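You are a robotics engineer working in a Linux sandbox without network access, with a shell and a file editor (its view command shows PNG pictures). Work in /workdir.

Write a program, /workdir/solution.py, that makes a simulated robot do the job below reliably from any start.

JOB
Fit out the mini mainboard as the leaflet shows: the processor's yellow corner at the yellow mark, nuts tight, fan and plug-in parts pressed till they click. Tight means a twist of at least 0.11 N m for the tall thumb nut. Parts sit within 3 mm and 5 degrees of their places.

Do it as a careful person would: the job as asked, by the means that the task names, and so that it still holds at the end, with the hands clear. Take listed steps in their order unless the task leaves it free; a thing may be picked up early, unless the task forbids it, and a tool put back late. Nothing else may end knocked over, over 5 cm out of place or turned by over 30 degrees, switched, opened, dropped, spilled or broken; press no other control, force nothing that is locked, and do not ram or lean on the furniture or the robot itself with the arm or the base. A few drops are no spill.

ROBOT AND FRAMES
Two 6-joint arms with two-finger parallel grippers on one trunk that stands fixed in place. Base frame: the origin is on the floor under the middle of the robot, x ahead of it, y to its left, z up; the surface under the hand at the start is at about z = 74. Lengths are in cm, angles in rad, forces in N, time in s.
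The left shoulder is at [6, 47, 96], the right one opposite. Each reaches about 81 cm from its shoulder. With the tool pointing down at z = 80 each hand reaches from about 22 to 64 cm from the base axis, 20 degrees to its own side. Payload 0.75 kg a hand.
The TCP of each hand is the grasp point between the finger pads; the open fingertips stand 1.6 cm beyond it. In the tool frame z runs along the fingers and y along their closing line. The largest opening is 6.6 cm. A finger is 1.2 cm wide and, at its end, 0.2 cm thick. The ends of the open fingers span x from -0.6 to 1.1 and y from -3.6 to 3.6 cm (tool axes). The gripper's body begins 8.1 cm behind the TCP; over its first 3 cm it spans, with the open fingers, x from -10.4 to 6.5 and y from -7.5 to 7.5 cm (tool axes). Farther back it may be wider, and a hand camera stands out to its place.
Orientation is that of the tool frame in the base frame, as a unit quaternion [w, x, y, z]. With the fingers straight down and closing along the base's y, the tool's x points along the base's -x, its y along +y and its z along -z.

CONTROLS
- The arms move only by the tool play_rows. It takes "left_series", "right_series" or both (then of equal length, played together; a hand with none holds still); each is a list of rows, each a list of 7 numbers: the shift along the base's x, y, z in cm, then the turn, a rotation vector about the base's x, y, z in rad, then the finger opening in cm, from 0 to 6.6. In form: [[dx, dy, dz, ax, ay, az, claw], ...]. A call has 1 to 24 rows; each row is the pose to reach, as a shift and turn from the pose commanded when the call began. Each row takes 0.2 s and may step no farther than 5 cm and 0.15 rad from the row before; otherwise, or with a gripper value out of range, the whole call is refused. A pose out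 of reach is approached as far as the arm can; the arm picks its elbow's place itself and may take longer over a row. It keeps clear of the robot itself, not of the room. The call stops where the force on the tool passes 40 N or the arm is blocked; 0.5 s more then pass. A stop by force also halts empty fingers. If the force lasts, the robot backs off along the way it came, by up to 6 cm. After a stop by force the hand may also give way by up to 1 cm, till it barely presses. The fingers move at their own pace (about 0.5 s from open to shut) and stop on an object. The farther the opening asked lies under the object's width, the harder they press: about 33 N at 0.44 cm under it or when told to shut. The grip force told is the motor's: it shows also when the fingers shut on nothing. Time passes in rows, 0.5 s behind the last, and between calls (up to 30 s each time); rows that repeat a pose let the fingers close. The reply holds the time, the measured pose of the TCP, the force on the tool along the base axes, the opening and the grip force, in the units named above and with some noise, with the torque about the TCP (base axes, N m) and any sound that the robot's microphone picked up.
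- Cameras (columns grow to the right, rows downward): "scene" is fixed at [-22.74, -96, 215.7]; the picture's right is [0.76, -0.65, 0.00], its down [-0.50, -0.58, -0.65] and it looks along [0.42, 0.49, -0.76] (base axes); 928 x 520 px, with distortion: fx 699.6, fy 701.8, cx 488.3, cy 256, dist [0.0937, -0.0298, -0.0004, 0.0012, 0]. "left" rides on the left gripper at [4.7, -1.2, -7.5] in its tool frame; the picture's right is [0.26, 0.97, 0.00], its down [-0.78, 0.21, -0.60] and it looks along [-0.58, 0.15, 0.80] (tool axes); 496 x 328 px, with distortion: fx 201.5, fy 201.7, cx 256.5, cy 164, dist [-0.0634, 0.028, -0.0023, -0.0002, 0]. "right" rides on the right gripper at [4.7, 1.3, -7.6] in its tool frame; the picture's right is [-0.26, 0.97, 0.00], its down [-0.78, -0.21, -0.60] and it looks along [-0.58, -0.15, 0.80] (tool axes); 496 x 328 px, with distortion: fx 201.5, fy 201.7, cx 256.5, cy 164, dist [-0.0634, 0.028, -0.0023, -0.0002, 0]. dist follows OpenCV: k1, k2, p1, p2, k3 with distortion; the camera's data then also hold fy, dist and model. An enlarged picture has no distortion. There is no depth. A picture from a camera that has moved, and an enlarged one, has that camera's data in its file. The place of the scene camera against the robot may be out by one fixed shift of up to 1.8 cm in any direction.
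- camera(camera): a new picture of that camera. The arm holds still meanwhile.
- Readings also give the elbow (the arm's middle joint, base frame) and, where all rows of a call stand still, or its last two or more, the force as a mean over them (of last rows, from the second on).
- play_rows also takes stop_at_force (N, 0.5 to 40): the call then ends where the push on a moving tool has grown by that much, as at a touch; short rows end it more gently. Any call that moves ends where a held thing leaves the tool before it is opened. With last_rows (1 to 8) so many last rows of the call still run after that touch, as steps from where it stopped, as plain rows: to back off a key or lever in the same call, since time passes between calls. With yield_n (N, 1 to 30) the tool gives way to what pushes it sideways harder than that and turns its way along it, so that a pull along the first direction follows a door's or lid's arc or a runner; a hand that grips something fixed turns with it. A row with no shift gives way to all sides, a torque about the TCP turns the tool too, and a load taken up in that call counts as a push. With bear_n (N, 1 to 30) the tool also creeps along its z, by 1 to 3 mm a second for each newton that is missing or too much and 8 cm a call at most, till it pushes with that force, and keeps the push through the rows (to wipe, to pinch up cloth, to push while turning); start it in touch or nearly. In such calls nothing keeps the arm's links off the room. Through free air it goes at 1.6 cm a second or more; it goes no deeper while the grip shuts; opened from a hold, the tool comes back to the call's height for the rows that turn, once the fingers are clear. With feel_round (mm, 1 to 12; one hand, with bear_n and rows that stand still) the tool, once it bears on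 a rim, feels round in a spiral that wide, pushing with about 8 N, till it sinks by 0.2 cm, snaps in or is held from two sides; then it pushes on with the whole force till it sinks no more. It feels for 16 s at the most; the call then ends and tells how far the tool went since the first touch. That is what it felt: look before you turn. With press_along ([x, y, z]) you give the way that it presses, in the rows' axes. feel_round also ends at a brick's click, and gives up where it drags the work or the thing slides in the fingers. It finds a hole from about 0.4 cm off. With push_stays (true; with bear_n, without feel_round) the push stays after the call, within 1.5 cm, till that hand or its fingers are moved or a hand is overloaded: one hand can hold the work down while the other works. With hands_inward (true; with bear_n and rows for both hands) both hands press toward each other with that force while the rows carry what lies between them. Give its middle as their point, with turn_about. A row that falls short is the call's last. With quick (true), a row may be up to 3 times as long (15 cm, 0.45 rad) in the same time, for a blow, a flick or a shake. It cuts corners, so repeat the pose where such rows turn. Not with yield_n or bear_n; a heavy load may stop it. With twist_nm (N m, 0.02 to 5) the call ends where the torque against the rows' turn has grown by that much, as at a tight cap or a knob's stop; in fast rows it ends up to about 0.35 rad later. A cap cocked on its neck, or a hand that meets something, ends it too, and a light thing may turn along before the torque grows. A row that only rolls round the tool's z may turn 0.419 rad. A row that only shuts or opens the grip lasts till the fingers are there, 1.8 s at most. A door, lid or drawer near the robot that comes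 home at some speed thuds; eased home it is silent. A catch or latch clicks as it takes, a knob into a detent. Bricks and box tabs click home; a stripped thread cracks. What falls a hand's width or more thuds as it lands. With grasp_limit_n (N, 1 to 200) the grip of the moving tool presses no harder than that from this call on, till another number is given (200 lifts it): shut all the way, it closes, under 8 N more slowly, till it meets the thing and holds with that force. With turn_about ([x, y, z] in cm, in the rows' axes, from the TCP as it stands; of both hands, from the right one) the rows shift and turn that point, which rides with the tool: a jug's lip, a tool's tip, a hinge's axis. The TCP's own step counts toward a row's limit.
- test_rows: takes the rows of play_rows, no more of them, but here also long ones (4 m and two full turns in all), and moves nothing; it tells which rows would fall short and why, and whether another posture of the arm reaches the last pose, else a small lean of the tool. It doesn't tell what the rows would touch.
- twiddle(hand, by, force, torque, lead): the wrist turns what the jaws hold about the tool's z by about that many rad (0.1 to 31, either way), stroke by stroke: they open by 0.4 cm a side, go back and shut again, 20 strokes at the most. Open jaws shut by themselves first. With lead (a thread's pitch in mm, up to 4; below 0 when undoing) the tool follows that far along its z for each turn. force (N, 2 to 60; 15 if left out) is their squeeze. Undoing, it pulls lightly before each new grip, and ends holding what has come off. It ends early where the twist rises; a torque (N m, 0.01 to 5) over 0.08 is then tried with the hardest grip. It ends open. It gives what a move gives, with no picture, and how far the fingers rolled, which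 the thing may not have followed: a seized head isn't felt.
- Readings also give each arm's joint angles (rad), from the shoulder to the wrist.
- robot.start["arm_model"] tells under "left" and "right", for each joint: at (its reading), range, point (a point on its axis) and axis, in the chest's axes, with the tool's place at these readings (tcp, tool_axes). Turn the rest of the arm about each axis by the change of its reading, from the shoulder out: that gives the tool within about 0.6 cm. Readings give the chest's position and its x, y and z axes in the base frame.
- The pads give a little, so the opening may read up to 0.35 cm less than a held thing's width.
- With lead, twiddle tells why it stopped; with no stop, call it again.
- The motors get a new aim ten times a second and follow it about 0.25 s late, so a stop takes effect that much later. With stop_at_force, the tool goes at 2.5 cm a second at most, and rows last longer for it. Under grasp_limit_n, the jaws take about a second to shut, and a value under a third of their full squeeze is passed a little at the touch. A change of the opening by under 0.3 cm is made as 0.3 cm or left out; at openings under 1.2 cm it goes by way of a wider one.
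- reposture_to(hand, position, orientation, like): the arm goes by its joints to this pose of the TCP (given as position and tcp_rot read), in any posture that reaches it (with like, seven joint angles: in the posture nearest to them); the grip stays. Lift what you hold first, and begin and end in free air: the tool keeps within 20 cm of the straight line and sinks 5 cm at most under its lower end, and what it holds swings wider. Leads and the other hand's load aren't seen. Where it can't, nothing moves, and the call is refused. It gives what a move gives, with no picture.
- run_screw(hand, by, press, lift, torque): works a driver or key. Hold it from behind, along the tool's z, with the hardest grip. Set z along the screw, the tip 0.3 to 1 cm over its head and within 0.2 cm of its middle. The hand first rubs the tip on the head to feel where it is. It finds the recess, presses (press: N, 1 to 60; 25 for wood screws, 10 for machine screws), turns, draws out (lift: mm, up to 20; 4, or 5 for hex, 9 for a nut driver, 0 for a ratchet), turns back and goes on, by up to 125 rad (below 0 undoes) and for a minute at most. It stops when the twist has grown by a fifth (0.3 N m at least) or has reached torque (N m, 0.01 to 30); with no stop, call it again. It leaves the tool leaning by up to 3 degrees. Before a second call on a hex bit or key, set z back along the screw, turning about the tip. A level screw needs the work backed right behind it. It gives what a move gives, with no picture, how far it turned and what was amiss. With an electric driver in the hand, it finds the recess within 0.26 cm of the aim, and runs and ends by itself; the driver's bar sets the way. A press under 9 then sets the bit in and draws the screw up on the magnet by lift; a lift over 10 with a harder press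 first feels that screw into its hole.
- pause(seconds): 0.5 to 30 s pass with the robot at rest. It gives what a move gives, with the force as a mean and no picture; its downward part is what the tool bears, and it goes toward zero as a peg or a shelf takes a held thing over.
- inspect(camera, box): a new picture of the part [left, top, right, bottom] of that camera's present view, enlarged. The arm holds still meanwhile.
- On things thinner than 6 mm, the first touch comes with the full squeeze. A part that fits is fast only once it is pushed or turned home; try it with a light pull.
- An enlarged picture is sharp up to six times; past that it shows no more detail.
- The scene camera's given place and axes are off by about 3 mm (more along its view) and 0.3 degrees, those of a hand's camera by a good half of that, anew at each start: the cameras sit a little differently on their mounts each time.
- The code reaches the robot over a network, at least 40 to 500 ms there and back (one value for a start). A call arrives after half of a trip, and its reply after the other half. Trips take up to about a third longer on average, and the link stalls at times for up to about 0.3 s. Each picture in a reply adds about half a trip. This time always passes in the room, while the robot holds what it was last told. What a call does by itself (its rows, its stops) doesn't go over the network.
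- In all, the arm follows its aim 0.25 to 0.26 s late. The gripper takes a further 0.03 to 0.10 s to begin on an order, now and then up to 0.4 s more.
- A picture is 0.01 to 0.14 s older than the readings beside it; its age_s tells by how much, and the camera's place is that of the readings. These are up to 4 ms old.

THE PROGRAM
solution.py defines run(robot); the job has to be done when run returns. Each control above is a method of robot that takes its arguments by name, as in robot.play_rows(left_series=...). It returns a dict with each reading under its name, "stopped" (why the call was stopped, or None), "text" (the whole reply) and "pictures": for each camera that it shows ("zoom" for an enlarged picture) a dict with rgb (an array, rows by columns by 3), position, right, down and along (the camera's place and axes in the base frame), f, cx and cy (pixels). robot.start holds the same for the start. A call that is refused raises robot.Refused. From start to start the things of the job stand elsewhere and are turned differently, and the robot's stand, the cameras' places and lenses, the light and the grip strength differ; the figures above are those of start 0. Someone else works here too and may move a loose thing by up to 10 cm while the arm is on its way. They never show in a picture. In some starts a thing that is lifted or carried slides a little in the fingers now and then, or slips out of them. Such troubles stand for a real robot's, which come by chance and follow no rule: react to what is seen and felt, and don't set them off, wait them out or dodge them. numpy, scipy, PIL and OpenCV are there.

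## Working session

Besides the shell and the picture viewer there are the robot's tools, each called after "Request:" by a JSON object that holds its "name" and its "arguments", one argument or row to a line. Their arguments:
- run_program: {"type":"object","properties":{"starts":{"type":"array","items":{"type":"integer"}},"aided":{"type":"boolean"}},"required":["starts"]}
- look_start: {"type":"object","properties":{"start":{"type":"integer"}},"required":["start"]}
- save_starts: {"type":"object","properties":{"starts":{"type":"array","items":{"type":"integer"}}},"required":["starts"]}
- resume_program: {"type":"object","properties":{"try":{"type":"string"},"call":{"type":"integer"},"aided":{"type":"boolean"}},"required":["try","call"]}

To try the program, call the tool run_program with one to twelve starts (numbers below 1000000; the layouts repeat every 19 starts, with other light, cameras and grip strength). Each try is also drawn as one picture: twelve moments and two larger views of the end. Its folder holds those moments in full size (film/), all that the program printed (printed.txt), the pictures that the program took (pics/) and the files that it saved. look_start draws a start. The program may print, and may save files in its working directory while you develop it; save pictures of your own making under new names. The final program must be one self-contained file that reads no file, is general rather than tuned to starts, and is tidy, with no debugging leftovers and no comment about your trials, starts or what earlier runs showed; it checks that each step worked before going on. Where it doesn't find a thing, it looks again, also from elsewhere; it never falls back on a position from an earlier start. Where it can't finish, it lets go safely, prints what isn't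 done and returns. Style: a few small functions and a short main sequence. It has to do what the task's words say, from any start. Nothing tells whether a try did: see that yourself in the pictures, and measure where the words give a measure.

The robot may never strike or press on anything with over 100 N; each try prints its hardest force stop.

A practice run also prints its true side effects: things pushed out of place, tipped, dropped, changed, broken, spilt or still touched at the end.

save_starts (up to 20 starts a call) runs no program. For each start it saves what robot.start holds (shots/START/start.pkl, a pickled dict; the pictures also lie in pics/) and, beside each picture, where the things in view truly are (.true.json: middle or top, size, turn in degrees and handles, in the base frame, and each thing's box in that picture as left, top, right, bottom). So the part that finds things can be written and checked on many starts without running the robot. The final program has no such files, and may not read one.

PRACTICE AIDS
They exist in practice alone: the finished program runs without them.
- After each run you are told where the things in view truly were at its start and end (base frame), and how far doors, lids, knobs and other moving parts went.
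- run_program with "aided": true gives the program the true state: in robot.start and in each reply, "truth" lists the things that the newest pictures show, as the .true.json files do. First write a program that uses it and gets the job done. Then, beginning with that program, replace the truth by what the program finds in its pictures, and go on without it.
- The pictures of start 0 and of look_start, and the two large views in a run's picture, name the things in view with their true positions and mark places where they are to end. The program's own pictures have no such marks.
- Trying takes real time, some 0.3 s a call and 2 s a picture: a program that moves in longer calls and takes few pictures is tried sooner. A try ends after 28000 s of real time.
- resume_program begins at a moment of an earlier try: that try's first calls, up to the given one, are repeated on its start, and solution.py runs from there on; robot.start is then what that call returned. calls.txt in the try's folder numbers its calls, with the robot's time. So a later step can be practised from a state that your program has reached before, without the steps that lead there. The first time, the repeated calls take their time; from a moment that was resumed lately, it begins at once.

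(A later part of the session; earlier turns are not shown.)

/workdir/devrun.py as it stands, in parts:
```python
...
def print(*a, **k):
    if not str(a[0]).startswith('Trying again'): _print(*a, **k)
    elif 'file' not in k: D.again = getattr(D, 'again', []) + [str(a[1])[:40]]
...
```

Request:
{"name": "run_program", "arguments": {
  "starts": [145,146,147,148,149,150,151,152,153,154,155,156]
}}

```text
start 145: the program ran to its end; ended at 2526 s after 1499 calls; force stops 0; side effects: none; picture: runs/071_start145/film.png
truly, at the start (base frame, cm): green mainboard middle [44.7, -11.4, 76.0], turned -89.0 degrees; processor middle [42.3, 4.2, 75.7], turned -67.0 degrees; low cooler middle [60.7, 20.1, 75.5], turned -145.0 degrees; orange spacer middle [48.9, 6.6, 74.6], turned 31.0 degrees; orange spacer middle [43.5, 19.2, 74.6], turned -32.0 degrees; orange spacer middle [50.7, 19.1, 74.6], turned 108.0 degrees; tall thumb nut middle [54.9, -27.8, 75.8], turned 36.0 degrees; tall thumb nut middle [56.2, -32.1, 76.4], turned -90.0 degrees; tall thumb nut middle [48.6, -35.1, 75.0], turned 161.0 degrees; tall thumb nut middle [42.8, -44.8, 75.0], turned -77.0 degrees; red memory module middle [43.2, -27.9, 76.2], turned -93.0 degrees; red memory module middle [43.0, -32.1, 76.2], turned -93.0 degrees; small fan middle [44.3, 12.5, 74.6], turned -127.0 degrees; blue drive middle [66.3, -41.6, 74.6], turned -10.0 degrees; gold heat sink middle [42.4, -37.8, 74.8], turned 135.0 degrees; purple radio module middle [34.5, -23.9, 74.7], turned -156.0 degrees
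truly, at the end (base frame, cm): green mainboard middle [43.6, -11.1, 76.0], turned -89.0 degrees; processor middle [44.8, -8.9, 75.8], turned -89.0 degrees; low cooler middle [44.8, -8.9, 77.7], turned 91.0 degrees; orange spacer middle [41.0, -5.1, 76.0], turned 30.0 degrees; orange spacer middle [48.6, -12.6, 76.0], turned 135.0 degrees; orange spacer middle [48.5, -5.1, 76.0], turned -64.0 degrees; orange spacer middle [41.1, -12.7, 76.0], turned 124.0 degrees; tall thumb nut middle [41.0, -5.2, 78.4], turned 77.0 degrees; tall thumb nut middle [48.6, -12.6, 78.4], turned -120.0 degrees; tall thumb nut middle [48.5, -5.1, 78.4], turned 159.0 degrees; tall thumb nut middle [41.1, -12.7, 78.4], turned 72.0 degrees; red memory module middle [44.5, -18.4, 77.2], turned -89.0 degrees; red memory module middle [44.5, -16.1, 77.2], turned -89.0 degrees; small fan middle [44.8, -8.9, 79.5], turned -179.0 degrees; blue drive middle [37.4, -7.6, 76.1], turned 91.0 degrees; gold heat sink middle [37.5, -13.8, 76.4], turned -89.0 degrees
Trying again, because the processor doesn't sit on its seat
Trying again, because the spacer has moved
Trying again, because the right arm was stopped: stopped in row 11 (right hand): the held thing left the tool; the commanded pose is now the measured one
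Trying again, because the board isn't where it was
The board is fitted out.

start 146: the program ran to its end; ended at 2187 s after 1414 calls; force stops 1, the hardest at 40 N; side effects: none; picture: runs/071_start146/film.png
truly, at the start (base frame, cm): green mainboard middle [40.8, 6.1, 76.0], turned -91.0 degrees; processor middle [32.4, 28.4, 75.7], turned -95.0 degrees; low cooler middle [42.2, 24.0, 75.5], turned -74.0 degrees; orange spacer middle [32.3, 22.4, 74.6], turned 101.0 degrees; orange spacer middle [32.9, 39.1, 74.6], turned 90.0 degrees; orange spacer middle [27.9, 22.7, 74.6], turned -128.0 degrees; orange spacer middle [56.3, 35.9, 74.6], turned -1.0 degrees; tall thumb nut middle [51.2, -7.3, 76.4], turned -90.0 degrees; tall thumb nut middle [46.5, -7.7, 75.0], turned 83.0 degrees; tall thumb nut middle [66.1, -14.4, 75.0], turned -161.0 degrees; tall thumb nut middle [59.2, -26.8, 75.0], turned -73.0 degrees; red memory module middle [37.0, -9.9, 76.2], turned -98.0 degrees; red memory module middle [36.4, -14.1, 76.2], turned -98.0 degrees; small fan middle [45.4, 37.2, 74.6], turned -129.0 degrees; blue drive middle [32.9, -28.6, 74.6], turned 56.0 degrees; gold heat sink middle [41.5, -36.2, 74.8], turned 45.0 degrees
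truly, at the end (base frame, cm): green mainboard middle [40.3, 6.5, 76.0], turned -90.0 degrees; processor middle [41.5, 8.7, 75.8], turned -90.0 degrees; low cooler middle [41.4, 8.7, 77.7], turned 90.0 degrees; orange spacer middle [45.2, 5.0, 76.0], turned 102.0 degrees; orange spacer middle [37.7, 12.4, 76.0], turned 90.0 degrees; orange spacer middle [45.2, 12.5, 76.0], turned -82.0 degrees; orange spacer middle [37.7, 4.9, 76.0], turned 120.0 degrees; tall thumb nut middle [45.2, 12.5, 78.4], turned -166.0 degrees; tall thumb nut middle [37.7, 12.4, 78.4], turned 180.0 degrees; tall thumb nut middle [37.7, 4.9, 78.4], turned -134.0 degrees; tall thumb nut middle [45.2, 5.0, 78.4], turned -153.0 degrees; red memory module middle [41.1, -0.8, 77.2], turned -90.0 degrees; red memory module middle [41.1, 1.5, 77.2], turned 90.0 degrees; small fan middle [41.4, 8.7, 79.5], turned 179.0 degrees; blue drive middle [34.1, 10.1, 76.1], turned -90.0 degrees; gold heat sink middle [34.1, 3.9, 76.4], turned -90.0 degrees
Trying again, because the fingers didn't get down
Trying again, because the right arm was stopped: stopped in row 1 (right hand): the force on the tool passed its limit at 40 N (the readings are from after the stop); the commanded pose is now the measured one
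The board is fitted out.

start 147: the program ran to its end; ended at 2330 s after 1400 calls; force stops 0; side effects: none; picture: runs/071_start147/film.png
truly, at the start (base frame, cm): green mainboard middle [43.0, 0.4, 76.0], turned -94.0 degrees; processor middle [35.4, 16.7, 75.7], turned -56.0 degrees; low cooler middle [54.8, 27.8, 75.5], turned -172.0 degrees; orange spacer middle [41.7, 30.2, 74.6], turned -99.0 degrees; orange spacer middle [30.4, 32.3, 74.6], turned -32.0 degrees; orange spacer middle [39.4, 41.4, 74.6], turned 88.0 degrees; orange spacer middle [47.2, 35.8, 74.6], turned 62.0 degrees; tall thumb nut middle [43.6, -9.8, 74.9], turned 118.0 degrees; tall thumb nut middle [45.4, -22.7, 75.0], turned 46.0 degrees; tall thumb nut middle [50.3, -24.6, 76.4], turned -89.0 degrees; tall thumb nut middle [44.8, -30.5, 75.0], turned 109.0 degrees; red memory module middle [34.1, -16.9, 76.2], turned -74.0 degrees; red memory module middle [35.3, -21.0, 76.2], turned -74.0 degrees; small fan middle [44.3, 22.0, 74.6], turned 45.0 degrees; blue drive middle [67.3, -28.7, 74.6], turned 83.0 degrees; gold heat sink middle [37.8, -33.4, 74.8], turned 105.0 degrees
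truly, at the end (base frame, cm): green mainboard middle [41.2, -0.9, 76.0], turned -102.0 degrees; processor middle [42.8, 0.9, 75.8], turned -102.0 degrees; low cooler middle [42.8, 1.0, 77.7], turned 77.0 degrees; orange spacer middle [47.3, 3.9, 76.0], turned -65.0 degrees; orange spacer middle [39.9, 5.5, 76.0], turned -59.0 degrees; orange spacer middle [38.3, -1.9, 76.0], turned 77.0 degrees; orange spacer middle [45.7, -3.5, 76.0], turned 50.0 degrees; tall thumb nut middle [38.4, -1.9, 78.4], turned -156.0 degrees; tall thumb nut middle [40.0, 5.4, 78.4], turned 59.0 degrees; tall thumb nut middle [47.3, 3.8, 78.4], turned -161.0 degrees; tall thumb nut middle [45.7, -3.5, 78.4], turned -158.0 degrees; red memory module middle [40.4, -8.3, 77.2], turned -102.0 degrees; red memory module middle [40.9, -6.0, 77.2], turned -102.0 degrees; small fan middle [42.8, 1.0, 79.5], turned 78.0 degrees; gold heat sink middle [34.6, -2.2, 76.4], turned 78.0 degrees; purple keycap middle [27.0, 54.6, 74.5], turned -90.0 degrees
The board is fitted out.

start 148: the program ran to its end; ended at 2397 s after 1650 calls; force stops 0; side effects: none; picture: runs/071_start148/film.png
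truly, at the start (base frame, cm): green mainboard middle [53.4, 0.7, 76.0], turned -89.0 degrees; processor middle [39.7, 11.4, 75.7], turned -95.0 degrees; low cooler middle [52.8, 17.9, 75.5], turned -83.0 degrees; orange spacer middle [40.0, 5.6, 74.6], turned 129.0 degrees; orange spacer middle [54.2, 27.0, 74.6], turned -120.0 degrees; orange spacer middle [45.5, 38.4, 74.6], turned 166.0 degrees; orange spacer middle [43.9, 24.5, 74.6], turned -94.0 degrees; tall thumb nut middle [56.3, -11.0, 75.0], turned -32.0 degrees; tall thumb nut middle [60.3, -21.2, 76.4], turned -86.0 degrees; tall thumb nut middle [48.5, -36.7, 75.0], turned -106.0 degrees; tall thumb nut middle [60.3, -39.9, 75.0], turned -6.0 degrees; red memory module middle [50.3, -13.9, 76.2], turned -92.0 degrees; red memory module middle [50.1, -18.1, 76.2], turned -92.0 degrees; small fan middle [61.4, 29.6, 74.6], turned -65.0 degrees; blue drive middle [71.9, -33.3, 74.6], turned 68.0 degrees; gold heat sink middle [40.1, -8.5, 74.8], turned -119.0 degrees
truly, at the end (base frame, cm): green mainboard middle [48.5, -0.1, 76.0], turned -95.0 degrees; processor middle [49.9, 2.0, 75.8], turned -96.0 degrees; low cooler middle [49.8, 2.0, 77.7], turned -96.0 degrees; orange spacer middle [53.2, -2.1, 76.0], turned 123.0 degrees; orange spacer middle [45.7, -1.4, 76.0], turned -126.0 degrees; orange spacer middle [53.9, 5.4, 76.0], turned -66.0 degrees; orange spacer middle [46.5, 6.1, 76.0], turned -117.0 degrees; tall thumb nut middle [46.5, 6.1, 78.4], turned -59.0 degrees; tall thumb nut middle [53.2, -2.1, 78.4], turned -137.0 degrees; tall thumb nut middle [54.0, 5.4, 78.4], turned -154.0 degrees; tall thumb nut middle [45.8, -1.4, 78.4], turned -126.0 degrees; red memory module middle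 [48.8, -5.2, 77.2], turned -95.0 degrees; red memory module middle [48.6, -7.5, 77.2], turned -95.0 degrees; small fan middle [49.8, 2.0, 79.5], turned -95.0 degrees; blue drive middle [42.6, 4.1, 76.1], turned 84.0 degrees; gold heat sink middle [42.0, -2.1, 76.4], turned -95.0 degrees
Trying again, because the right arm was stopped: stopped in row 5 (right hand): the held thing left the tool; the commanded pose is now the measured one
The board is fitted out.

start 149: the program ran to its end; ended at 2099 s after 1436 calls; force stops 0; side effects: none; picture: runs/071_start149/film.png
truly, at the start (base frame, cm): green mainboard middle [42.2, -7.0, 76.0], turned -90.0 degrees; processor middle [34.9, 9.2, 75.7], turned -70.0 degrees; low cooler middle [45.5, 11.5, 75.5], turned -88.0 degrees; orange spacer middle [33.8, 18.7, 74.6], turned 151.0 degrees; orange spacer middle [28.7, 27.1, 74.6], turned -42.0 degrees; orange spacer middle [54.3, 17.6, 74.6], turned 171.0 degrees; orange spacer middle [28.7, 5.1, 74.6], turned 154.0 degrees; tall thumb nut middle [47.6, -20.4, 75.0], turned 11.0 degrees; tall thumb nut middle [48.9, -26.4, 74.9], turned -121.0 degrees; tall thumb nut middle [56.3, -34.9, 75.0], turned -159.0 degrees; tall thumb nut middle [46.1, -33.1, 75.0], turned 50.0 degrees; red memory module middle [34.9, -23.1, 76.2], turned -74.0 degrees; red memory module middle [36.1, -27.1, 76.2], turned -74.0 degrees; small fan middle [45.8, 22.0, 74.6], turned 82.0 degrees; blue drive middle [38.7, -39.1, 74.6], turned -88.0 degrees; gold heat sink middle [29.5, -15.5, 74.8], turned 42.0 degrees
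truly, at the end (base frame, cm): green mainboard middle [42.8, -5.4, 76.0], turned -95.0 degrees; processor middle [44.2, -3.3, 75.8], turned -95.0 degrees; low cooler middle [44.3, -3.4, 77.7], turned -95.0 degrees; orange spacer middle [40.1, -6.7, 76.0], turned -35.0 degrees; orange spacer middle [40.8, 0.8, 76.0], turned 102.0 degrees; orange spacer middle [48.3, 0.1, 76.0], turned 152.0 degrees; orange spacer middle [47.6, -7.4, 76.0], turned 134.0 degrees; tall thumb nut middle [40.8, 0.7, 78.4], turned 15.0 degrees; tall thumb nut middle [47.6, -7.4, 78.4], turned 110.0 degrees; tall thumb nut middle [40.1, -6.7, 78.4], turned 84.0 degrees; tall thumb nut middle [48.3, 0.0, 78.4], turned 153.0 degrees; red memory module middle [43.1, -10.5, 77.2], turned -95.0 degrees; red memory module middle [42.9, -12.8, 77.2], turned -95.0 degrees; small fan middle [44.3, -3.4, 79.5], turned -6.0 degrees; blue drive middle [37.0, -1.3, 76.1], turned -95.0 degrees; gold heat sink middle [36.4, -7.5, 76.4], turned 85.0 degrees
Trying again, because the right arm was stopped: stopped in row 10 (right hand): the held thing left the tool; the commanded pose is now the measured one
Trying again, because the board isn't where it was
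The board is fitted out.

start 150: the program ran to its end; ended at 2337 s after 1284 calls; force stops 0; side effects: none; picture: runs/071_start150/film.png
truly, at the start (base frame, cm): green mainboard middle [42.0, 7.2, 76.0], turned -92.0 degrees; processor middle [34.2, 26.3, 75.7], turned -84.0 degrees; low cooler middle [44.8, 25.7, 75.5], turned -143.0 degrees; orange spacer middle [34.2, 42.4, 74.6], turned -151.0 degrees; orange spacer middle [33.3, 31.6, 74.6], turned 134.0 degrees; orange spacer middle [57.3, 41.8, 74.6], turned -72.0 degrees; orange spacer middle [30.3, 20.5, 74.6], turned 30.0 degrees; tall thumb nut middle [47.3, -5.8, 75.0], turned 89.0 degrees; tall thumb nut middle [51.2, -8.6, 75.7], turned -123.0 degrees; tall thumb nut middle [51.1, -13.7, 75.7], turned -126.0 degrees; tall thumb nut middle [51.2, -21.7, 76.4], turned -90.0 degrees; red memory module middle [37.6, -6.1, 76.2], turned -82.0 degrees; red memory module middle [38.2, -10.3, 76.2], turned -82.0 degrees; small fan middle [46.7, 49.7, 74.6], turned -53.0 degrees; blue drive middle [36.9, -27.8, 74.6], turned 54.0 degrees; gold heat sink middle [35.8, -17.8, 74.8], turned -23.0 degrees
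truly, at the end (base frame, cm): green mainboard middle [41.9, 7.4, 76.0], turned -91.0 degrees; processor middle [43.1, 9.5, 75.8], turned -91.0 degrees; low cooler middle [43.1, 9.5, 77.7], turned -91.0 degrees; orange spacer middle [39.3, 5.8, 76.0], turned -153.0 degrees; orange spacer middle [46.8, 5.8, 76.0], turned 117.0 degrees; orange spacer middle [47.0, 13.2, 76.0], turned -100.0 degrees; orange spacer middle [39.5, 13.4, 76.0], turned -22.0 degrees; tall thumb nut middle [46.8, 5.7, 78.4], turned 175.0 degrees; tall thumb nut middle [39.4, 13.3, 78.4], turned -122.0 degrees; tall thumb nut middle [39.3, 5.8, 78.4], turned -97.0 degrees; tall thumb nut middle [46.9, 13.2, 78.4], turned -135.0 degrees; red memory module middle [42.6, 0.0, 77.2], turned -91.0 degrees; red memory module middle [42.6, 2.3, 77.2], turned -91.0 degrees; small fan middle [43.1, 9.5, 79.5], turned -91.0 degrees; blue drive middle [35.8, 11.0, 76.1], turned -91.0 degrees; gold heat sink middle [35.7, 4.8, 76.4], turned 89.0 degrees
Trying again, because the spacer has moved
The board is fitted out.

start 151: the program ran to its end; ended at 2253 s after 1649 calls; force stops 0; side effects: none; picture: runs/071_start151/film.png
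truly, at the start (base frame, cm): green mainboard middle [47.0, -3.1, 76.0], turned -81.0 degrees; processor middle [38.1, 16.5, 75.7], turned -77.0 degrees; low cooler middle [48.2, 19.8, 75.5], turned -13.0 degrees; orange spacer middle [38.7, 26.1, 74.6], turned -2.0 degrees; orange spacer middle [37.0, 38.5, 74.6], turned 39.0 degrees; orange spacer middle [35.0, 22.2, 74.6], turned 173.0 degrees; orange spacer middle [48.9, 28.5, 74.6], turned -174.0 degrees; tall thumb nut middle [56.2, -17.3, 76.4], turned -90.0 degrees; tall thumb nut middle [47.7, -26.2, 75.0], turned -15.0 degrees; tall thumb nut middle [66.6, -26.8, 75.0], turned 67.0 degrees; tall thumb nut middle [69.3, -31.7, 75.0], turned -20.0 degrees; red memory module middle [42.7, -16.9, 76.2], turned -90.0 degrees; red memory module middle [42.7, -21.1, 76.2], turned -90.0 degrees; blue drive middle [32.4, -19.5, 74.6], turned -100.0 degrees; gold heat sink middle [42.7, -38.7, 74.8], turned 157.0 degrees; purple radio module middle [38.8, -33.7, 74.7], turned 170.0 degrees
truly, at the end (base frame, cm): green mainboard middle [44.1, -4.3, 76.0], turned -86.0 degrees; processor middle [45.2, -2.0, 75.8], turned -86.0 degrees; low cooler middle [45.1, -2.0, 77.7], turned -86.0 degrees; orange spacer middle [41.1, 1.5, 76.0], turned -14.0 degrees; orange spacer middle [48.6, 2.0, 76.0], turned -166.0 degrees; orange spacer middle [49.1, -5.5, 76.0], turned -139.0 degrees; orange spacer middle [41.7, -6.0, 76.0], turned 164.0 degrees; tall thumb nut middle [49.2, -5.5, 78.4], turned -140.0 degrees; tall thumb nut middle [41.7, -6.0, 78.4], turned 130.0 degrees; tall thumb nut middle [48.6, 2.0, 78.4], turned 171.0 degrees; tall thumb nut middle [41.1, 1.5, 78.4], turned 41.0 degrees; red memory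 module middle [45.4, -11.5, 77.2], turned -86.0 degrees; red memory module middle [45.3, -9.2, 77.2], turned -86.0 degrees; small fan middle [45.1, -2.0, 79.5], turned -86.0 degrees; blue drive middle [37.7, -1.2, 76.1], turned 94.0 degrees; gold heat sink middle [38.1, -7.3, 76.4], turned -86.0 degrees
Trying again, because the right arm was stopped: stopped in row 8 (right hand): the held thing left the tool; the commanded pose is now the measured one
Trying again, because the right arm was stopped: stopped in row 22 (right hand): the held thing left the tool; the commanded pose is now the measured one
Trying again, because the fingers didn't get to the nut
The board is fitted out.

start 152: the program ran to its end; ended at 2373 s after 1523 calls; force stops 0; side effects: none; picture: runs/071_start152/film.png
truly, at the start (base frame, cm): green mainboard middle [45.4, -2.4, 76.0], turned -87.0 degrees; processor middle [36.8, 12.5, 75.7], turned -75.0 degrees; low cooler middle [48.9, 21.4, 75.5], turned 1.0 degrees; orange spacer middle [52.4, 13.3, 74.6], turned 4.0 degrees; orange spacer middle [44.5, 14.1, 74.6], turned 160.0 degrees; orange spacer middle [50.1, 31.3, 74.6], turned -96.0 degrees; orange spacer middle [52.1, 34.7, 74.6], turned -126.0 degrees; tall thumb nut middle [58.9, -12.7, 75.0], turned -123.0 degrees; tall thumb nut middle [50.6, -18.7, 75.0], turned -22.0 degrees; tall thumb nut middle [54.3, -30.1, 75.3], turned -173.0 degrees; tall thumb nut middle [70.3, -39.2, 75.0], turned 154.0 degrees; red memory module middle [40.1, -20.2, 76.2], turned -93.0 degrees; red memory module middle [39.9, -24.4, 76.2], turned -93.0 degrees; small fan middle [36.4, 24.2, 74.6], turned -43.0 degrees; blue drive middle [39.4, -34.9, 74.6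], turned -149.0 degrees; gold heat sink middle [50.4, -34.9, 74.8], turned -109.0 degrees
truly, at the end (base frame, cm): green mainboard middle [45.9, -1.3, 76.0], turned -87.0 degrees; processor middle [46.9, 1.0, 75.8], turned -87.0 degrees; low cooler middle [47.0, 1.1, 77.7], turned 93.0 degrees; orange spacer middle [50.9, -2.6, 76.0], turned -7.0 degrees; orange spacer middle [50.5, 5.0, 76.0], turned 163.0 degrees; orange spacer middle [43.4, -3.0, 76.0], turned -108.0 degrees; orange spacer middle [43.0, 4.6, 76.0], turned -124.0 degrees; tall thumb nut middle [43.4, -2.9, 78.4], turned -24.0 degrees; tall thumb nut middle [50.5, 4.9, 78.4], turned -156.0 degrees; tall thumb nut middle [50.9, -2.5, 78.4], turned -140.0 degrees; tall thumb nut middle [43.0, 4.5, 78.4], turned -162.0 degrees; red memory module middle [47.1, -8.5, 77.2], turned 93.0 degrees; red memory module middle [47.0, -6.2, 77.2], turned 93.0 degrees; small fan middle [47.0, 1.1, 79.5], turned 93.0 degrees; blue drive middle [39.5, 2.0, 76.1], turned 93.0 degrees; gold heat sink middle [39.8, -4.2, 76.4], turned -87.0 degrees
Trying again, because the right arm was stopped: stopped in row 11 (right hand): the held thing left the tool; the commanded pose is now the measured one
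The board is fitted out.

start 153: the program ran to its end; ended at 2090 s after 1397 calls; force stops 0; side effects: none; picture: runs/071_start153/film.png
truly, at the start (base frame, cm): green mainboard middle [42.7, 7.2, 76.0], turned 1.0 degrees; processor middle [42.9, 22.3, 75.7], turned -107.0 degrees; low cooler middle [48.1, 32.6, 75.5], turned 84.0 degrees; orange spacer middle [30.2, 26.0, 74.6], turned 93.0 degrees; orange spacer middle [60.4, 39.0, 74.6], turned -14.0 degrees; orange spacer middle [30.1, 33.5, 74.6], turned -79.0 degrees; orange spacer middle [29.4, 21.7, 74.6], turned 93.0 degrees; tall thumb nut middle [46.4, -8.4, 75.0], turned 53.0 degrees; tall thumb nut middle [50.0, -16.5, 75.8], turned -71.0 degrees; tall thumb nut middle [57.6, -20.1, 75.0], turned 8.0 degrees; tall thumb nut middle [62.9, -26.3, 75.0], turned 103.0 degrees; red memory module middle [35.7, -5.9, 76.2], turned -101.0 degrees; red memory module middle [34.9, -10.0, 76.2], turned -101.0 degrees; small fan middle [36.1, 32.1, 74.6], turned -101.0 degrees; blue drive middle [42.3, -20.2, 74.6], turned -128.0 degrees; gold heat sink middle [32.9, -21.8, 74.8], turned -123.0 degrees
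truly, at the end (base frame, cm): green mainboard middle [41.1, 7.6, 76.0], turned -1.0 degrees; processor middle [38.9, 8.9, 75.8], turned -1.0 degrees; low cooler middle [38.9, 8.9, 77.7], turned -1.0 degrees; orange spacer middle [42.7, 12.6, 76.0], turned 92.0 degrees; orange spacer middle [35.0, 5.2, 76.0], turned -29.0 degrees; orange spacer middle [35.1, 12.7, 76.0], turned -82.0 degrees; orange spacer middle [42.6, 5.1, 76.0], turned 91.0 degrees; tall thumb nut middle [35.2, 12.6, 78.4], turned -134.0 degrees; tall thumb nut middle [42.6, 5.1, 78.4], turned -175.0 degrees; tall thumb nut middle [35.1, 5.1, 78.4], turned -105.0 degrees; red memory module middle [46.1, 8.4, 77.2], turned 180.0 degrees; red memory module middle [48.4, 8.3, 77.2], turned 180.0 degrees; small fan middle [38.9, 8.9, 79.5], turned 179.0 degrees; blue drive middle [37.4, 1.5, 76.1], turned -1.0 degrees; gold heat sink middle [43.6, 1.4, 76.4], turned 179.0 degrees; purple radio module middle [33.9, 8.9, 76.2], turned 0.0 degrees
Trying again, because the left arm was stopped: stopped in row 9 (left hand): the held thing left the tool; the commanded pose is now the measured one
The board is fitted out.

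start 154: the program ran to its end; ended at 2379 s after 1613 calls; force stops 0; side effects: none; picture: runs/071_start154/film.png
truly, at the start (base frame, cm): green mainboard middle [52.6, 6.0, 76.0], turned -93.0 degrees; processor middle [43.0, 26.4, 75.7], turned -65.0 degrees; low cooler middle [53.2, 22.2, 75.5], turned -86.0 degrees; orange spacer middle [44.6, 32.3, 74.6], turned 66.0 degrees; orange spacer middle [66.5, 36.1, 74.6], turned 152.0 degrees; orange spacer middle [42.9, 41.9, 74.6], turned 2.0 degrees; orange spacer middle [40.1, 5.7, 74.6], turned -154.0 degrees; tall thumb nut middle [59.2, -7.9, 75.3], turned 165.0 degrees; tall thumb nut middle [61.2, -12.1, 76.4], turned -90.0 degrees; tall thumb nut middle [55.4, -16.9, 75.0], turned 53.0 degrees; tall thumb nut middle [56.9, -32.7, 75.0], turned 44.0 degrees; red memory module middle [47.7, -6.9, 76.2], turned -90.0 degrees; red memory module middle [47.7, -11.1, 76.2], turned -90.0 degrees; small fan middle [52.0, 34.0, 74.6], turned 107.0 degrees; blue drive middle [46.3, -23.6, 74.6], turned -2.0 degrees; gold heat sink middle [43.8, 19.8, 74.8], turned 152.0 degrees
truly, at the end (base frame, cm): green mainboard middle [50.5, 8.7, 76.0], turned -82.0 degrees; processor middle [51.4, 11.1, 75.8], turned -82.0 degrees; low cooler middle [51.3, 11.1, 77.7], turned -82.0 degrees; orange spacer middle [47.1, 14.3, 76.0], turned 59.0 degrees; orange spacer middle [55.6, 7.9, 76.0], turned 144.0 degrees; orange spacer middle [54.5, 15.3, 76.0], turned -21.0 degrees; orange spacer middle [48.1, 6.8, 76.0], turned -160.0 degrees; tall thumb nut middle [48.2, 6.8, 78.4], turned -175.0 degrees; tall thumb nut middle [54.6, 15.3, 78.4], turned -137.0 degrees; tall thumb nut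 middle [47.2, 14.3, 78.4], turned 131.0 degrees; tall thumb nut middle [55.6, 7.9, 78.4], turned -174.0 degrees; red memory module middle [52.0, 3.9, 77.2], turned -82.0 degrees; red memory module middle [52.3, 1.5, 77.2], turned -82.0 degrees; small fan middle [51.3, 11.1, 79.5], turned -172.0 degrees; blue drive middle [43.9, 11.4, 76.1], turned 98.0 degrees; gold heat sink middle [44.7, 5.3, 76.4], turned 97.0 degrees
Trying again, because the fingers didn't get down
The board is fitted out.

start 155: the program ran to its end; ended at 2313 s after 1381 calls; force stops 0; side effects: none; picture: runs/071_start155/film.png
truly, at the start (base frame, cm): green mainboard middle [37.5, -0.7, 76.0], turned -84.0 degrees; processor middle [31.1, 18.0, 75.7], turned -71.0 degrees; low cooler middle [41.1, 16.9, 75.5], turned -9.0 degrees; orange spacer middle [24.9, 1.3, 74.6], turned -104.0 degrees; orange spacer middle [31.9, 24.6, 74.6], turned -136.0 degrees; orange spacer middle [29.9, 28.7, 74.6], turned -167.0 degrees; tall thumb nut middle [43.4, -16.9, 75.0], turned -93.0 degrees; tall thumb nut middle [46.2, -22.1, 76.4], turned -90.0 degrees; tall thumb nut middle [52.0, -28.8, 75.0], turned 164.0 degrees; tall thumb nut middle [57.8, -34.0, 75.0], turned 10.0 degrees; red memory module middle [32.8, -16.2, 76.2], turned -86.0 degrees; red memory module middle [33.0, -20.3, 76.2], turned -86.0 degrees; small fan middle [41.8, 27.0, 74.6], turned -61.0 degrees; blue drive middle [28.2, -37.5, 74.6], turned -7.0 degrees; gold heat sink middle [53.8, -38.9, 74.8], turned -92.0 degrees; purple radio module middle [36.5, -37.0, 74.7], turned -103.0 degrees
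truly, at the end (base frame, cm): green mainboard middle [38.4, -0.8, 76.0], turned -86.0 degrees; processor middle [39.5, 1.4, 75.8], turned -86.0 degrees; low cooler middle [39.5, 1.5, 77.7], turned -87.0 degrees; orange spacer middle [43.4, -2.1, 76.0], turned 156.0 degrees; orange spacer middle [35.5, 5.0, 76.0], turned -42.0 degrees; orange spacer middle [43.0, 5.5, 76.0], turned -146.0 degrees; orange spacer middle [36.0, -2.6, 76.0], turned -163.0 degrees; tall thumb nut middle [43.0, 5.5, 78.4], turned -49.0 degrees; tall thumb nut middle [43.5, -2.0, 78.4], turned -129.0 degrees; tall thumb nut middle [35.5, 5.0, 78.4], turned 17.0 degrees; tall thumb nut middle [36.0, -2.5, 78.4], turned -146.0 degrees; red memory module middle [39.7, -8.1, 77.2], turned -86.0 degrees; red memory module middle [39.6, -5.8, 77.2], turned -86.0 degrees; small fan middle [39.5, 1.5, 79.5], turned -86.0 degrees; blue drive middle [32.0, 2.4, 76.1], turned -86.0 degrees; gold heat sink middle [32.4, -3.8, 76.4], turned -86.0 degrees
Trying again, because the drive has moved
Trying again, because the fingers didn't get to the nut
Trying again, because the left arm was stopped: stopped in row 12 (left hand): the held thing left the tool; the commanded pose is now the measured one
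The board is fitted out.

start 156: the program ran to its end; ended at 2142 s after 1453 calls; force stops 0; side effects: none; picture: runs/071_start156/film.png
truly, at the start (base frame, cm): green mainboard middle [40.8, 2.9, 76.0], turned -92.0 degrees; processor middle [30.9, 19.0, 75.7], turned -93.0 degrees; low cooler middle [46.3, 20.5, 75.5], turned -86.0 degrees; orange spacer middle [46.1, 35.7, 74.6], turned -87.0 degrees; orange spacer middle [36.5, 41.0, 74.6], turned -29.0 degrees; orange spacer middle [60.6, 30.0, 74.6], turned 125.0 degrees; orange spacer middle [38.3, 16.4, 74.6], turned -101.0 degrees; tall thumb nut middle [46.2, -10.0, 75.0], turned -21.0 degrees; tall thumb nut middle [49.3, -15.5, 75.3], turned 130.0 degrees; tall thumb nut middle [68.8, -22.3, 75.0], turned -33.0 degrees; tall thumb nut middle [50.5, -32.6, 75.0], turned 174.0 degrees; red memory module middle [35.7, -9.8, 76.2], turned -92.0 degrees; red memory module middle [35.6, -14.0, 76.2], turned -92.0 degrees; small fan middle [37.3, 34.9, 74.6], turned -148.0 degrees; blue drive middle [33.8, -25.6, 74.6], turned -75.0 degrees; gold heat sink middle [28.1, -21.5, 74.8], turned -44.0 degrees
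truly, at the end (base frame, cm): green mainboard middle [40.6, 3.4, 76.0], turned -91.0 degrees; processor middle [41.8, 5.6, 75.8], turned -91.0 degrees; low cooler middle [41.8, 5.7, 77.7], turned -91.0 degrees; orange spacer middle [38.1, 9.4, 76.0], turned -88.0 degrees; orange spacer middle [45.7, 9.2, 76.0], turned -77.0 degrees; orange spacer middle [38.0, 1.9, 76.0], turned 125.0 degrees; orange spacer middle [45.6, 1.8, 76.0], turned -101.0 degrees; tall thumb nut middle [45.5, 1.8, 78.4], turned -154.0 degrees; tall thumb nut middle [38.1, 9.4, 78.4], turned -167.0 degrees; tall thumb nut middle [38.0, 1.9, 78.4], turned -65.0 degrees; tall thumb nut middle [45.6, 9.3, 78.4], turned -164.0 degrees; red memory module middle [41.3, -3.9, 77.2], turned 89.0 degrees; red memory module middle [41.3, -1.6, 77.2], turned 89.0 degrees; small fan middle [41.8, 5.7, 79.5], turned -1.0 degrees; blue drive middle [34.4, 7.1, 76.1], turned -91.0 degrees; gold heat sink middle [34.4, 0.9, 76.4], turned -90.0 degrees
Trying again, because the right arm was stopped: stopped in row 5 (right hand): the held thing left the tool; the commanded pose is now the measured one
The board is fitted out.
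```

```bash
cd /workdir; cat endv.py; python3 endv.py 071 145 146 147 148 149 150 151 152 153 154 155 156; grep -n -i -E "stop" runs/071_start146/calls.txt | head; head -3 runs/071_start146/calls.txt | cut -c1-200
```

```text
# endv.py RUN start...: the last wide and close hand pictures of each try
import sys,glob,cv2,numpy as np
ims=[]
for s in sys.argv[2:]:
    f=sorted(glob.glob(f'runs/{sys.argv[1]}_start{s}/pics/*_zoom.png'),key=lambda p:int(p.split('/')[-1].split('_')[0]))
    for k in (-4,):
        im=cv2.imread(f[k]); im=cv2.resize(im,(496,328)); cv2.putText(im,str(s),(5,20),0,.7,(0,255,255),2); ims.append(im)
while len(ims)%3: ims.append(ims[0]*0)
cv2.imwrite('tmp/a.png',np.vstack([np.hstack(ims[i:i+3]) for i in range(0,len(ims),3)]))
1 1.8 s reposture_to
2 3.6 s reposture_to
3 4.8 s reposture_to
```

View /workdir/tmp/a.png

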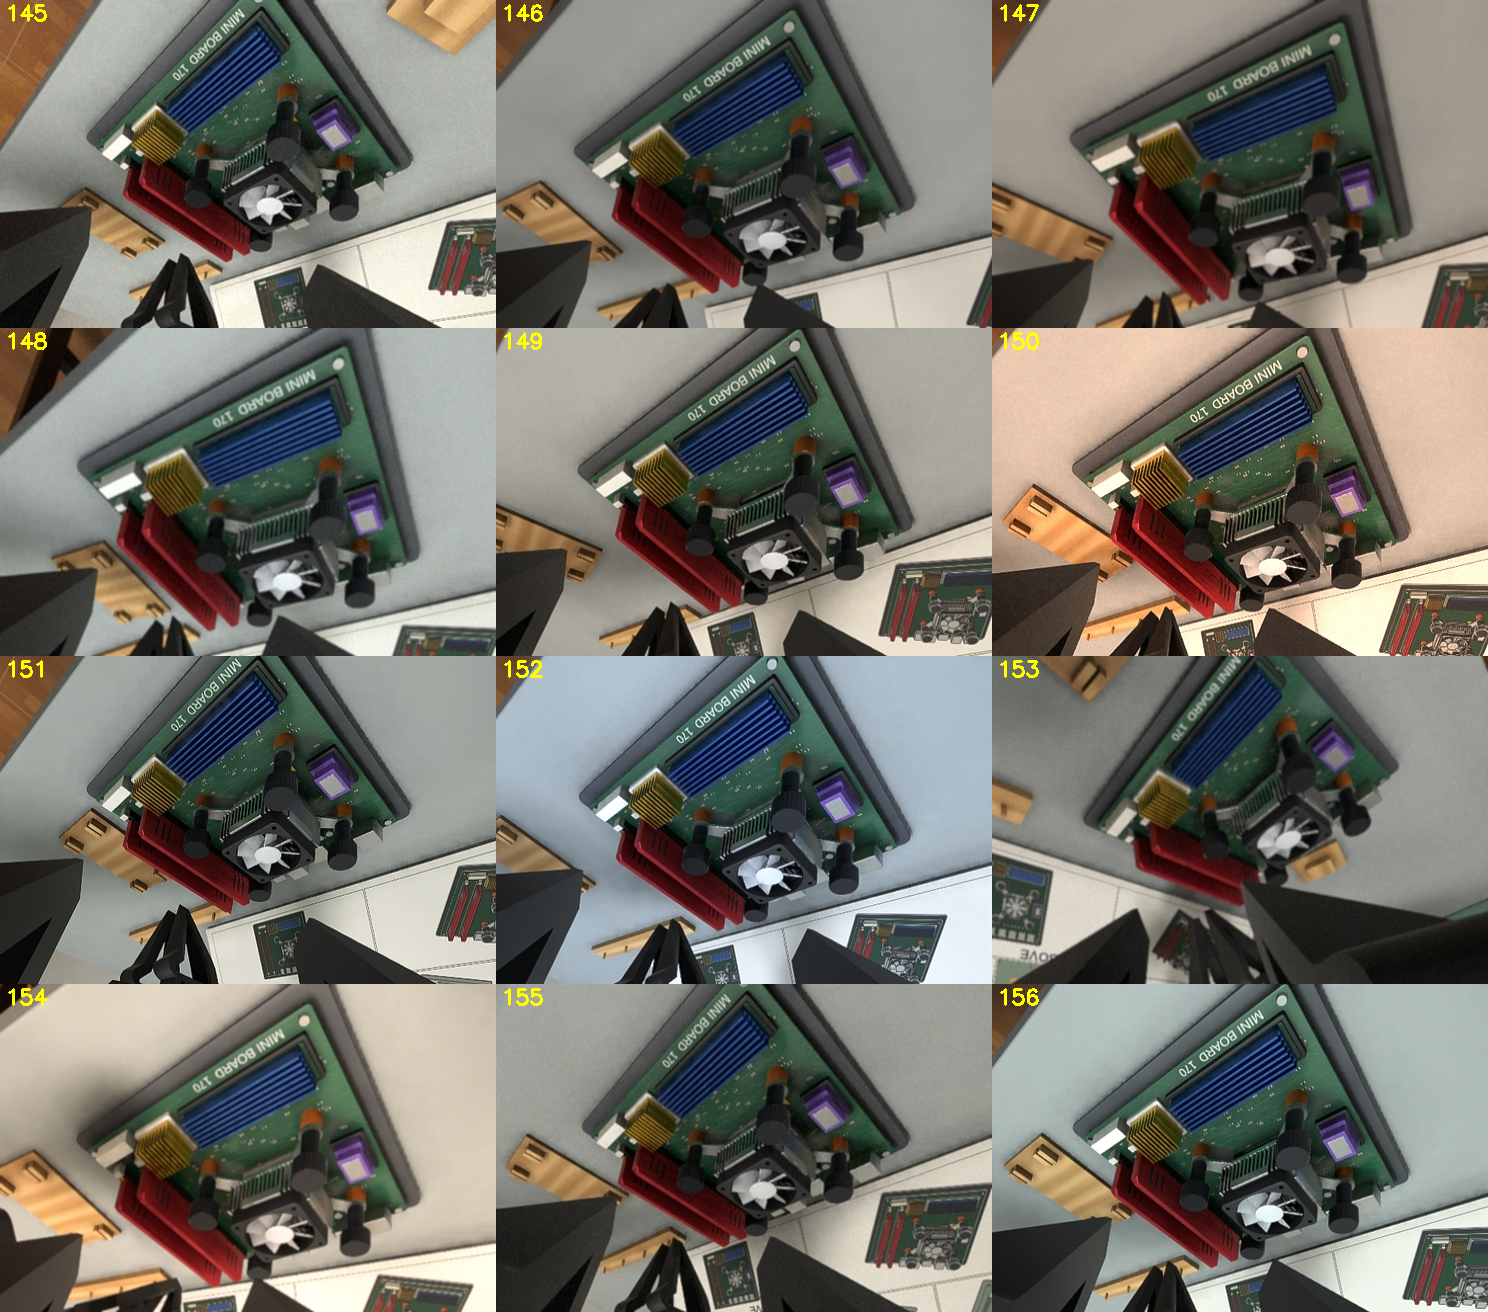

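```bash
cd /workdir; cat runs/071_start146/printed.txt; cat pv.py; python3 - <<'E'
import re
L=[l.split() for l in open('runs/071_start146/calls.txt')]
print([l[0] for l in L if 'reposture_to' in l and int(l[0])>60])
E
cmp solution.py final_B.py && cmp solution.py runs/071_start146/solution.py && echo same
```

```text
Trying again, because the fingers didn't get down
Trying again, because the right arm was stopped: stopped in row 1 (right hand): the force on the tool passed its limit at 40 N (the readings are from after the stop); the commanded pose is now the measured one
The board is fitted out.
# pv.py RUN_startN call...: the pictures of these inspect calls
import sys,glob,cv2,numpy as np
def zooms(tag):
    f=sorted(glob.glob(f'/workdir/runs/{tag}/pics/*_zoom.png'),key=lambda p:int(p.split('/')[-1].split('_')[0]))
    calls=[int(l.split()[0]) for l in open(f'/workdir/runs/{tag}/calls.txt') if 'inspect' in l]
    assert len(f)==len(calls),(len(f),len(calls))
    return dict(zip(calls,f))
if __name__=='__main__':
    z=zooms(sys.argv[1]); ims=[]
    for c in sys.argv[2:]:
        im=cv2.resize(cv2.imread(z[int(c)]),(496,328)); cv2.putText(im,c,(5,20),0,.7,(0,255,255),2); ims.append(im)
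    while len(ims)%3: ims.append(ims[0]*0)
    cv2.imwrite('tmp/a.png',np.vstack([np.hstack(ims[i:i+3]) for i in range(0,len(ims),3)]))
['1024', '1026', '1051', '1054']
same
```

View /workdir/runs/071_start146/film.png

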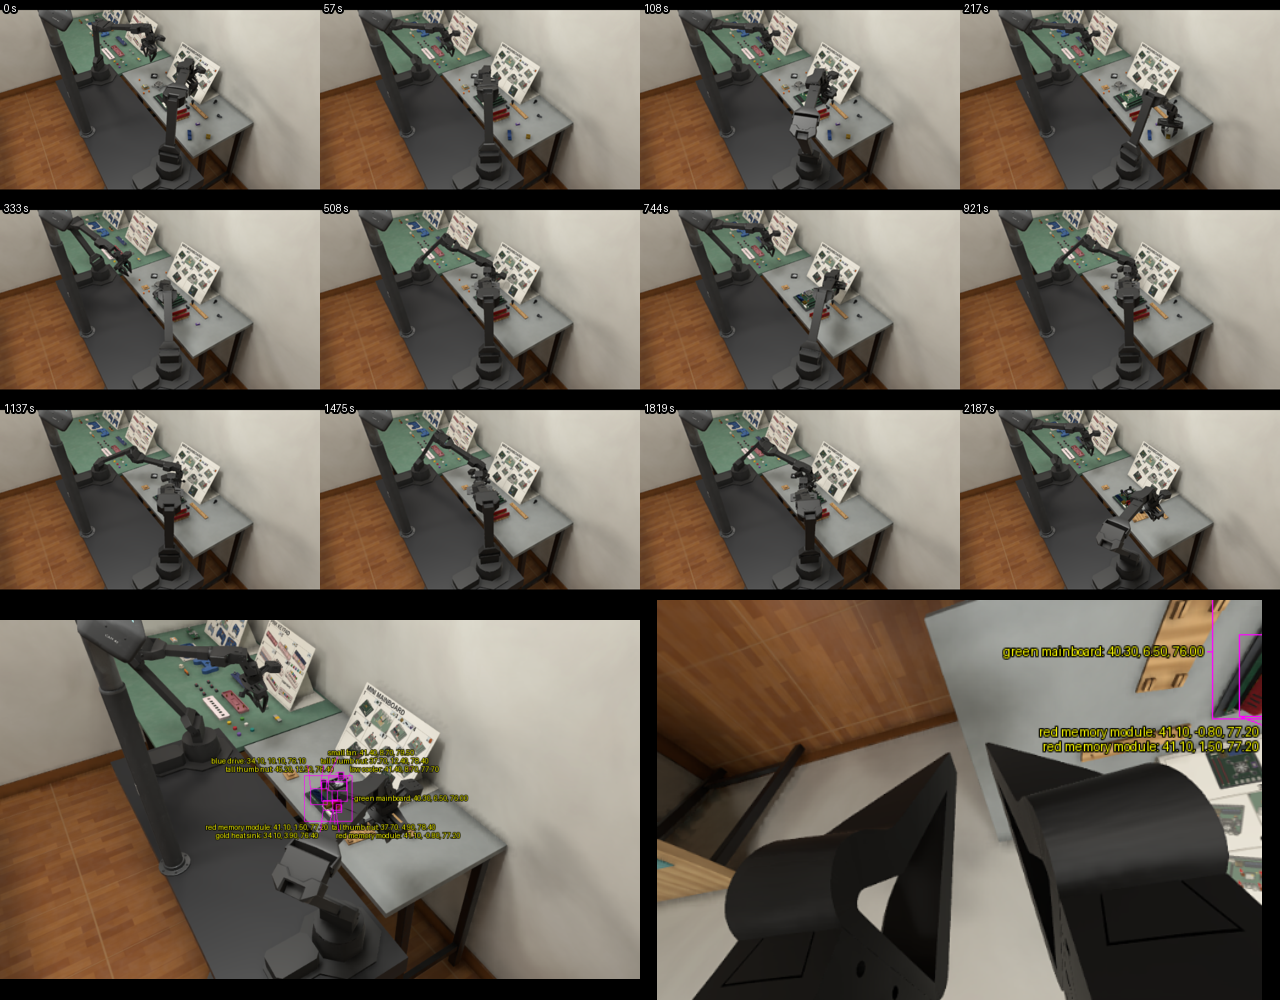

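```bash
cd /workdir; sed -n '1008,1062p' runs/071_start146/calls.txt | awk '{printf "%s:%s ", $1, substr($4,1,4)}'; echo; c=$(awk '$1>1005 && $1<1062 && /inspect/ {print $1}' runs/071_start146/calls.txt | head -9); echo $c; python3 pv.py 071_start146 $c
```

```text
1008:play 1009:insp 1010:insp 1011:play 1012:play 1013:play 1014:play 1015:play 1016:play 1017:play 1018:insp 1019:play 1020:play 1021:play 1022:play 1023:play 1024:repo 1025:play 1026:repo 1027:play 1028:play 1029:play 1030:insp 1031:insp 1032:play 1033:play 1034:play 1035:insp 1036:play 1037:play 1038:play 1039:play 1040:play 1041:play 1042:play 1043:play 1044:play 1045:play 1046:play 1047:play 1048:play 1049:play 1050:play 1051:repo 1052:play 1053:play 1054:repo 1055:play 1056:play 1057:insp 1058:insp 1059:insp 1060:insp 1061:play 1062:insp 
1009 1010 1018 1030 1031 1035 1057 1058 1059
```

View /workdir/tmp/a.png

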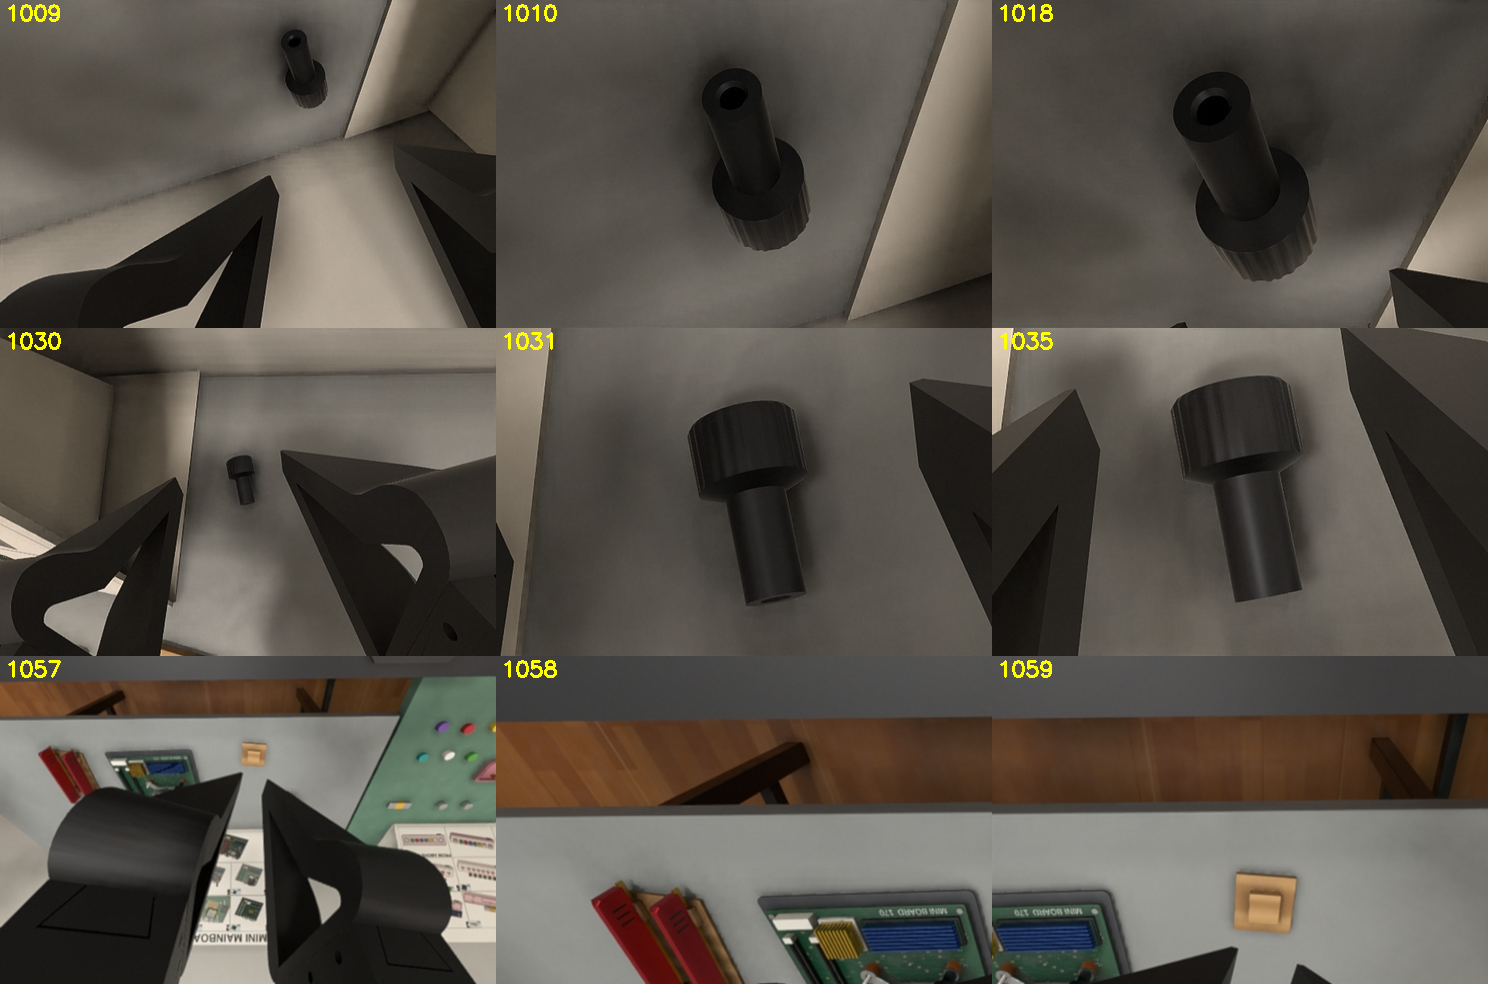

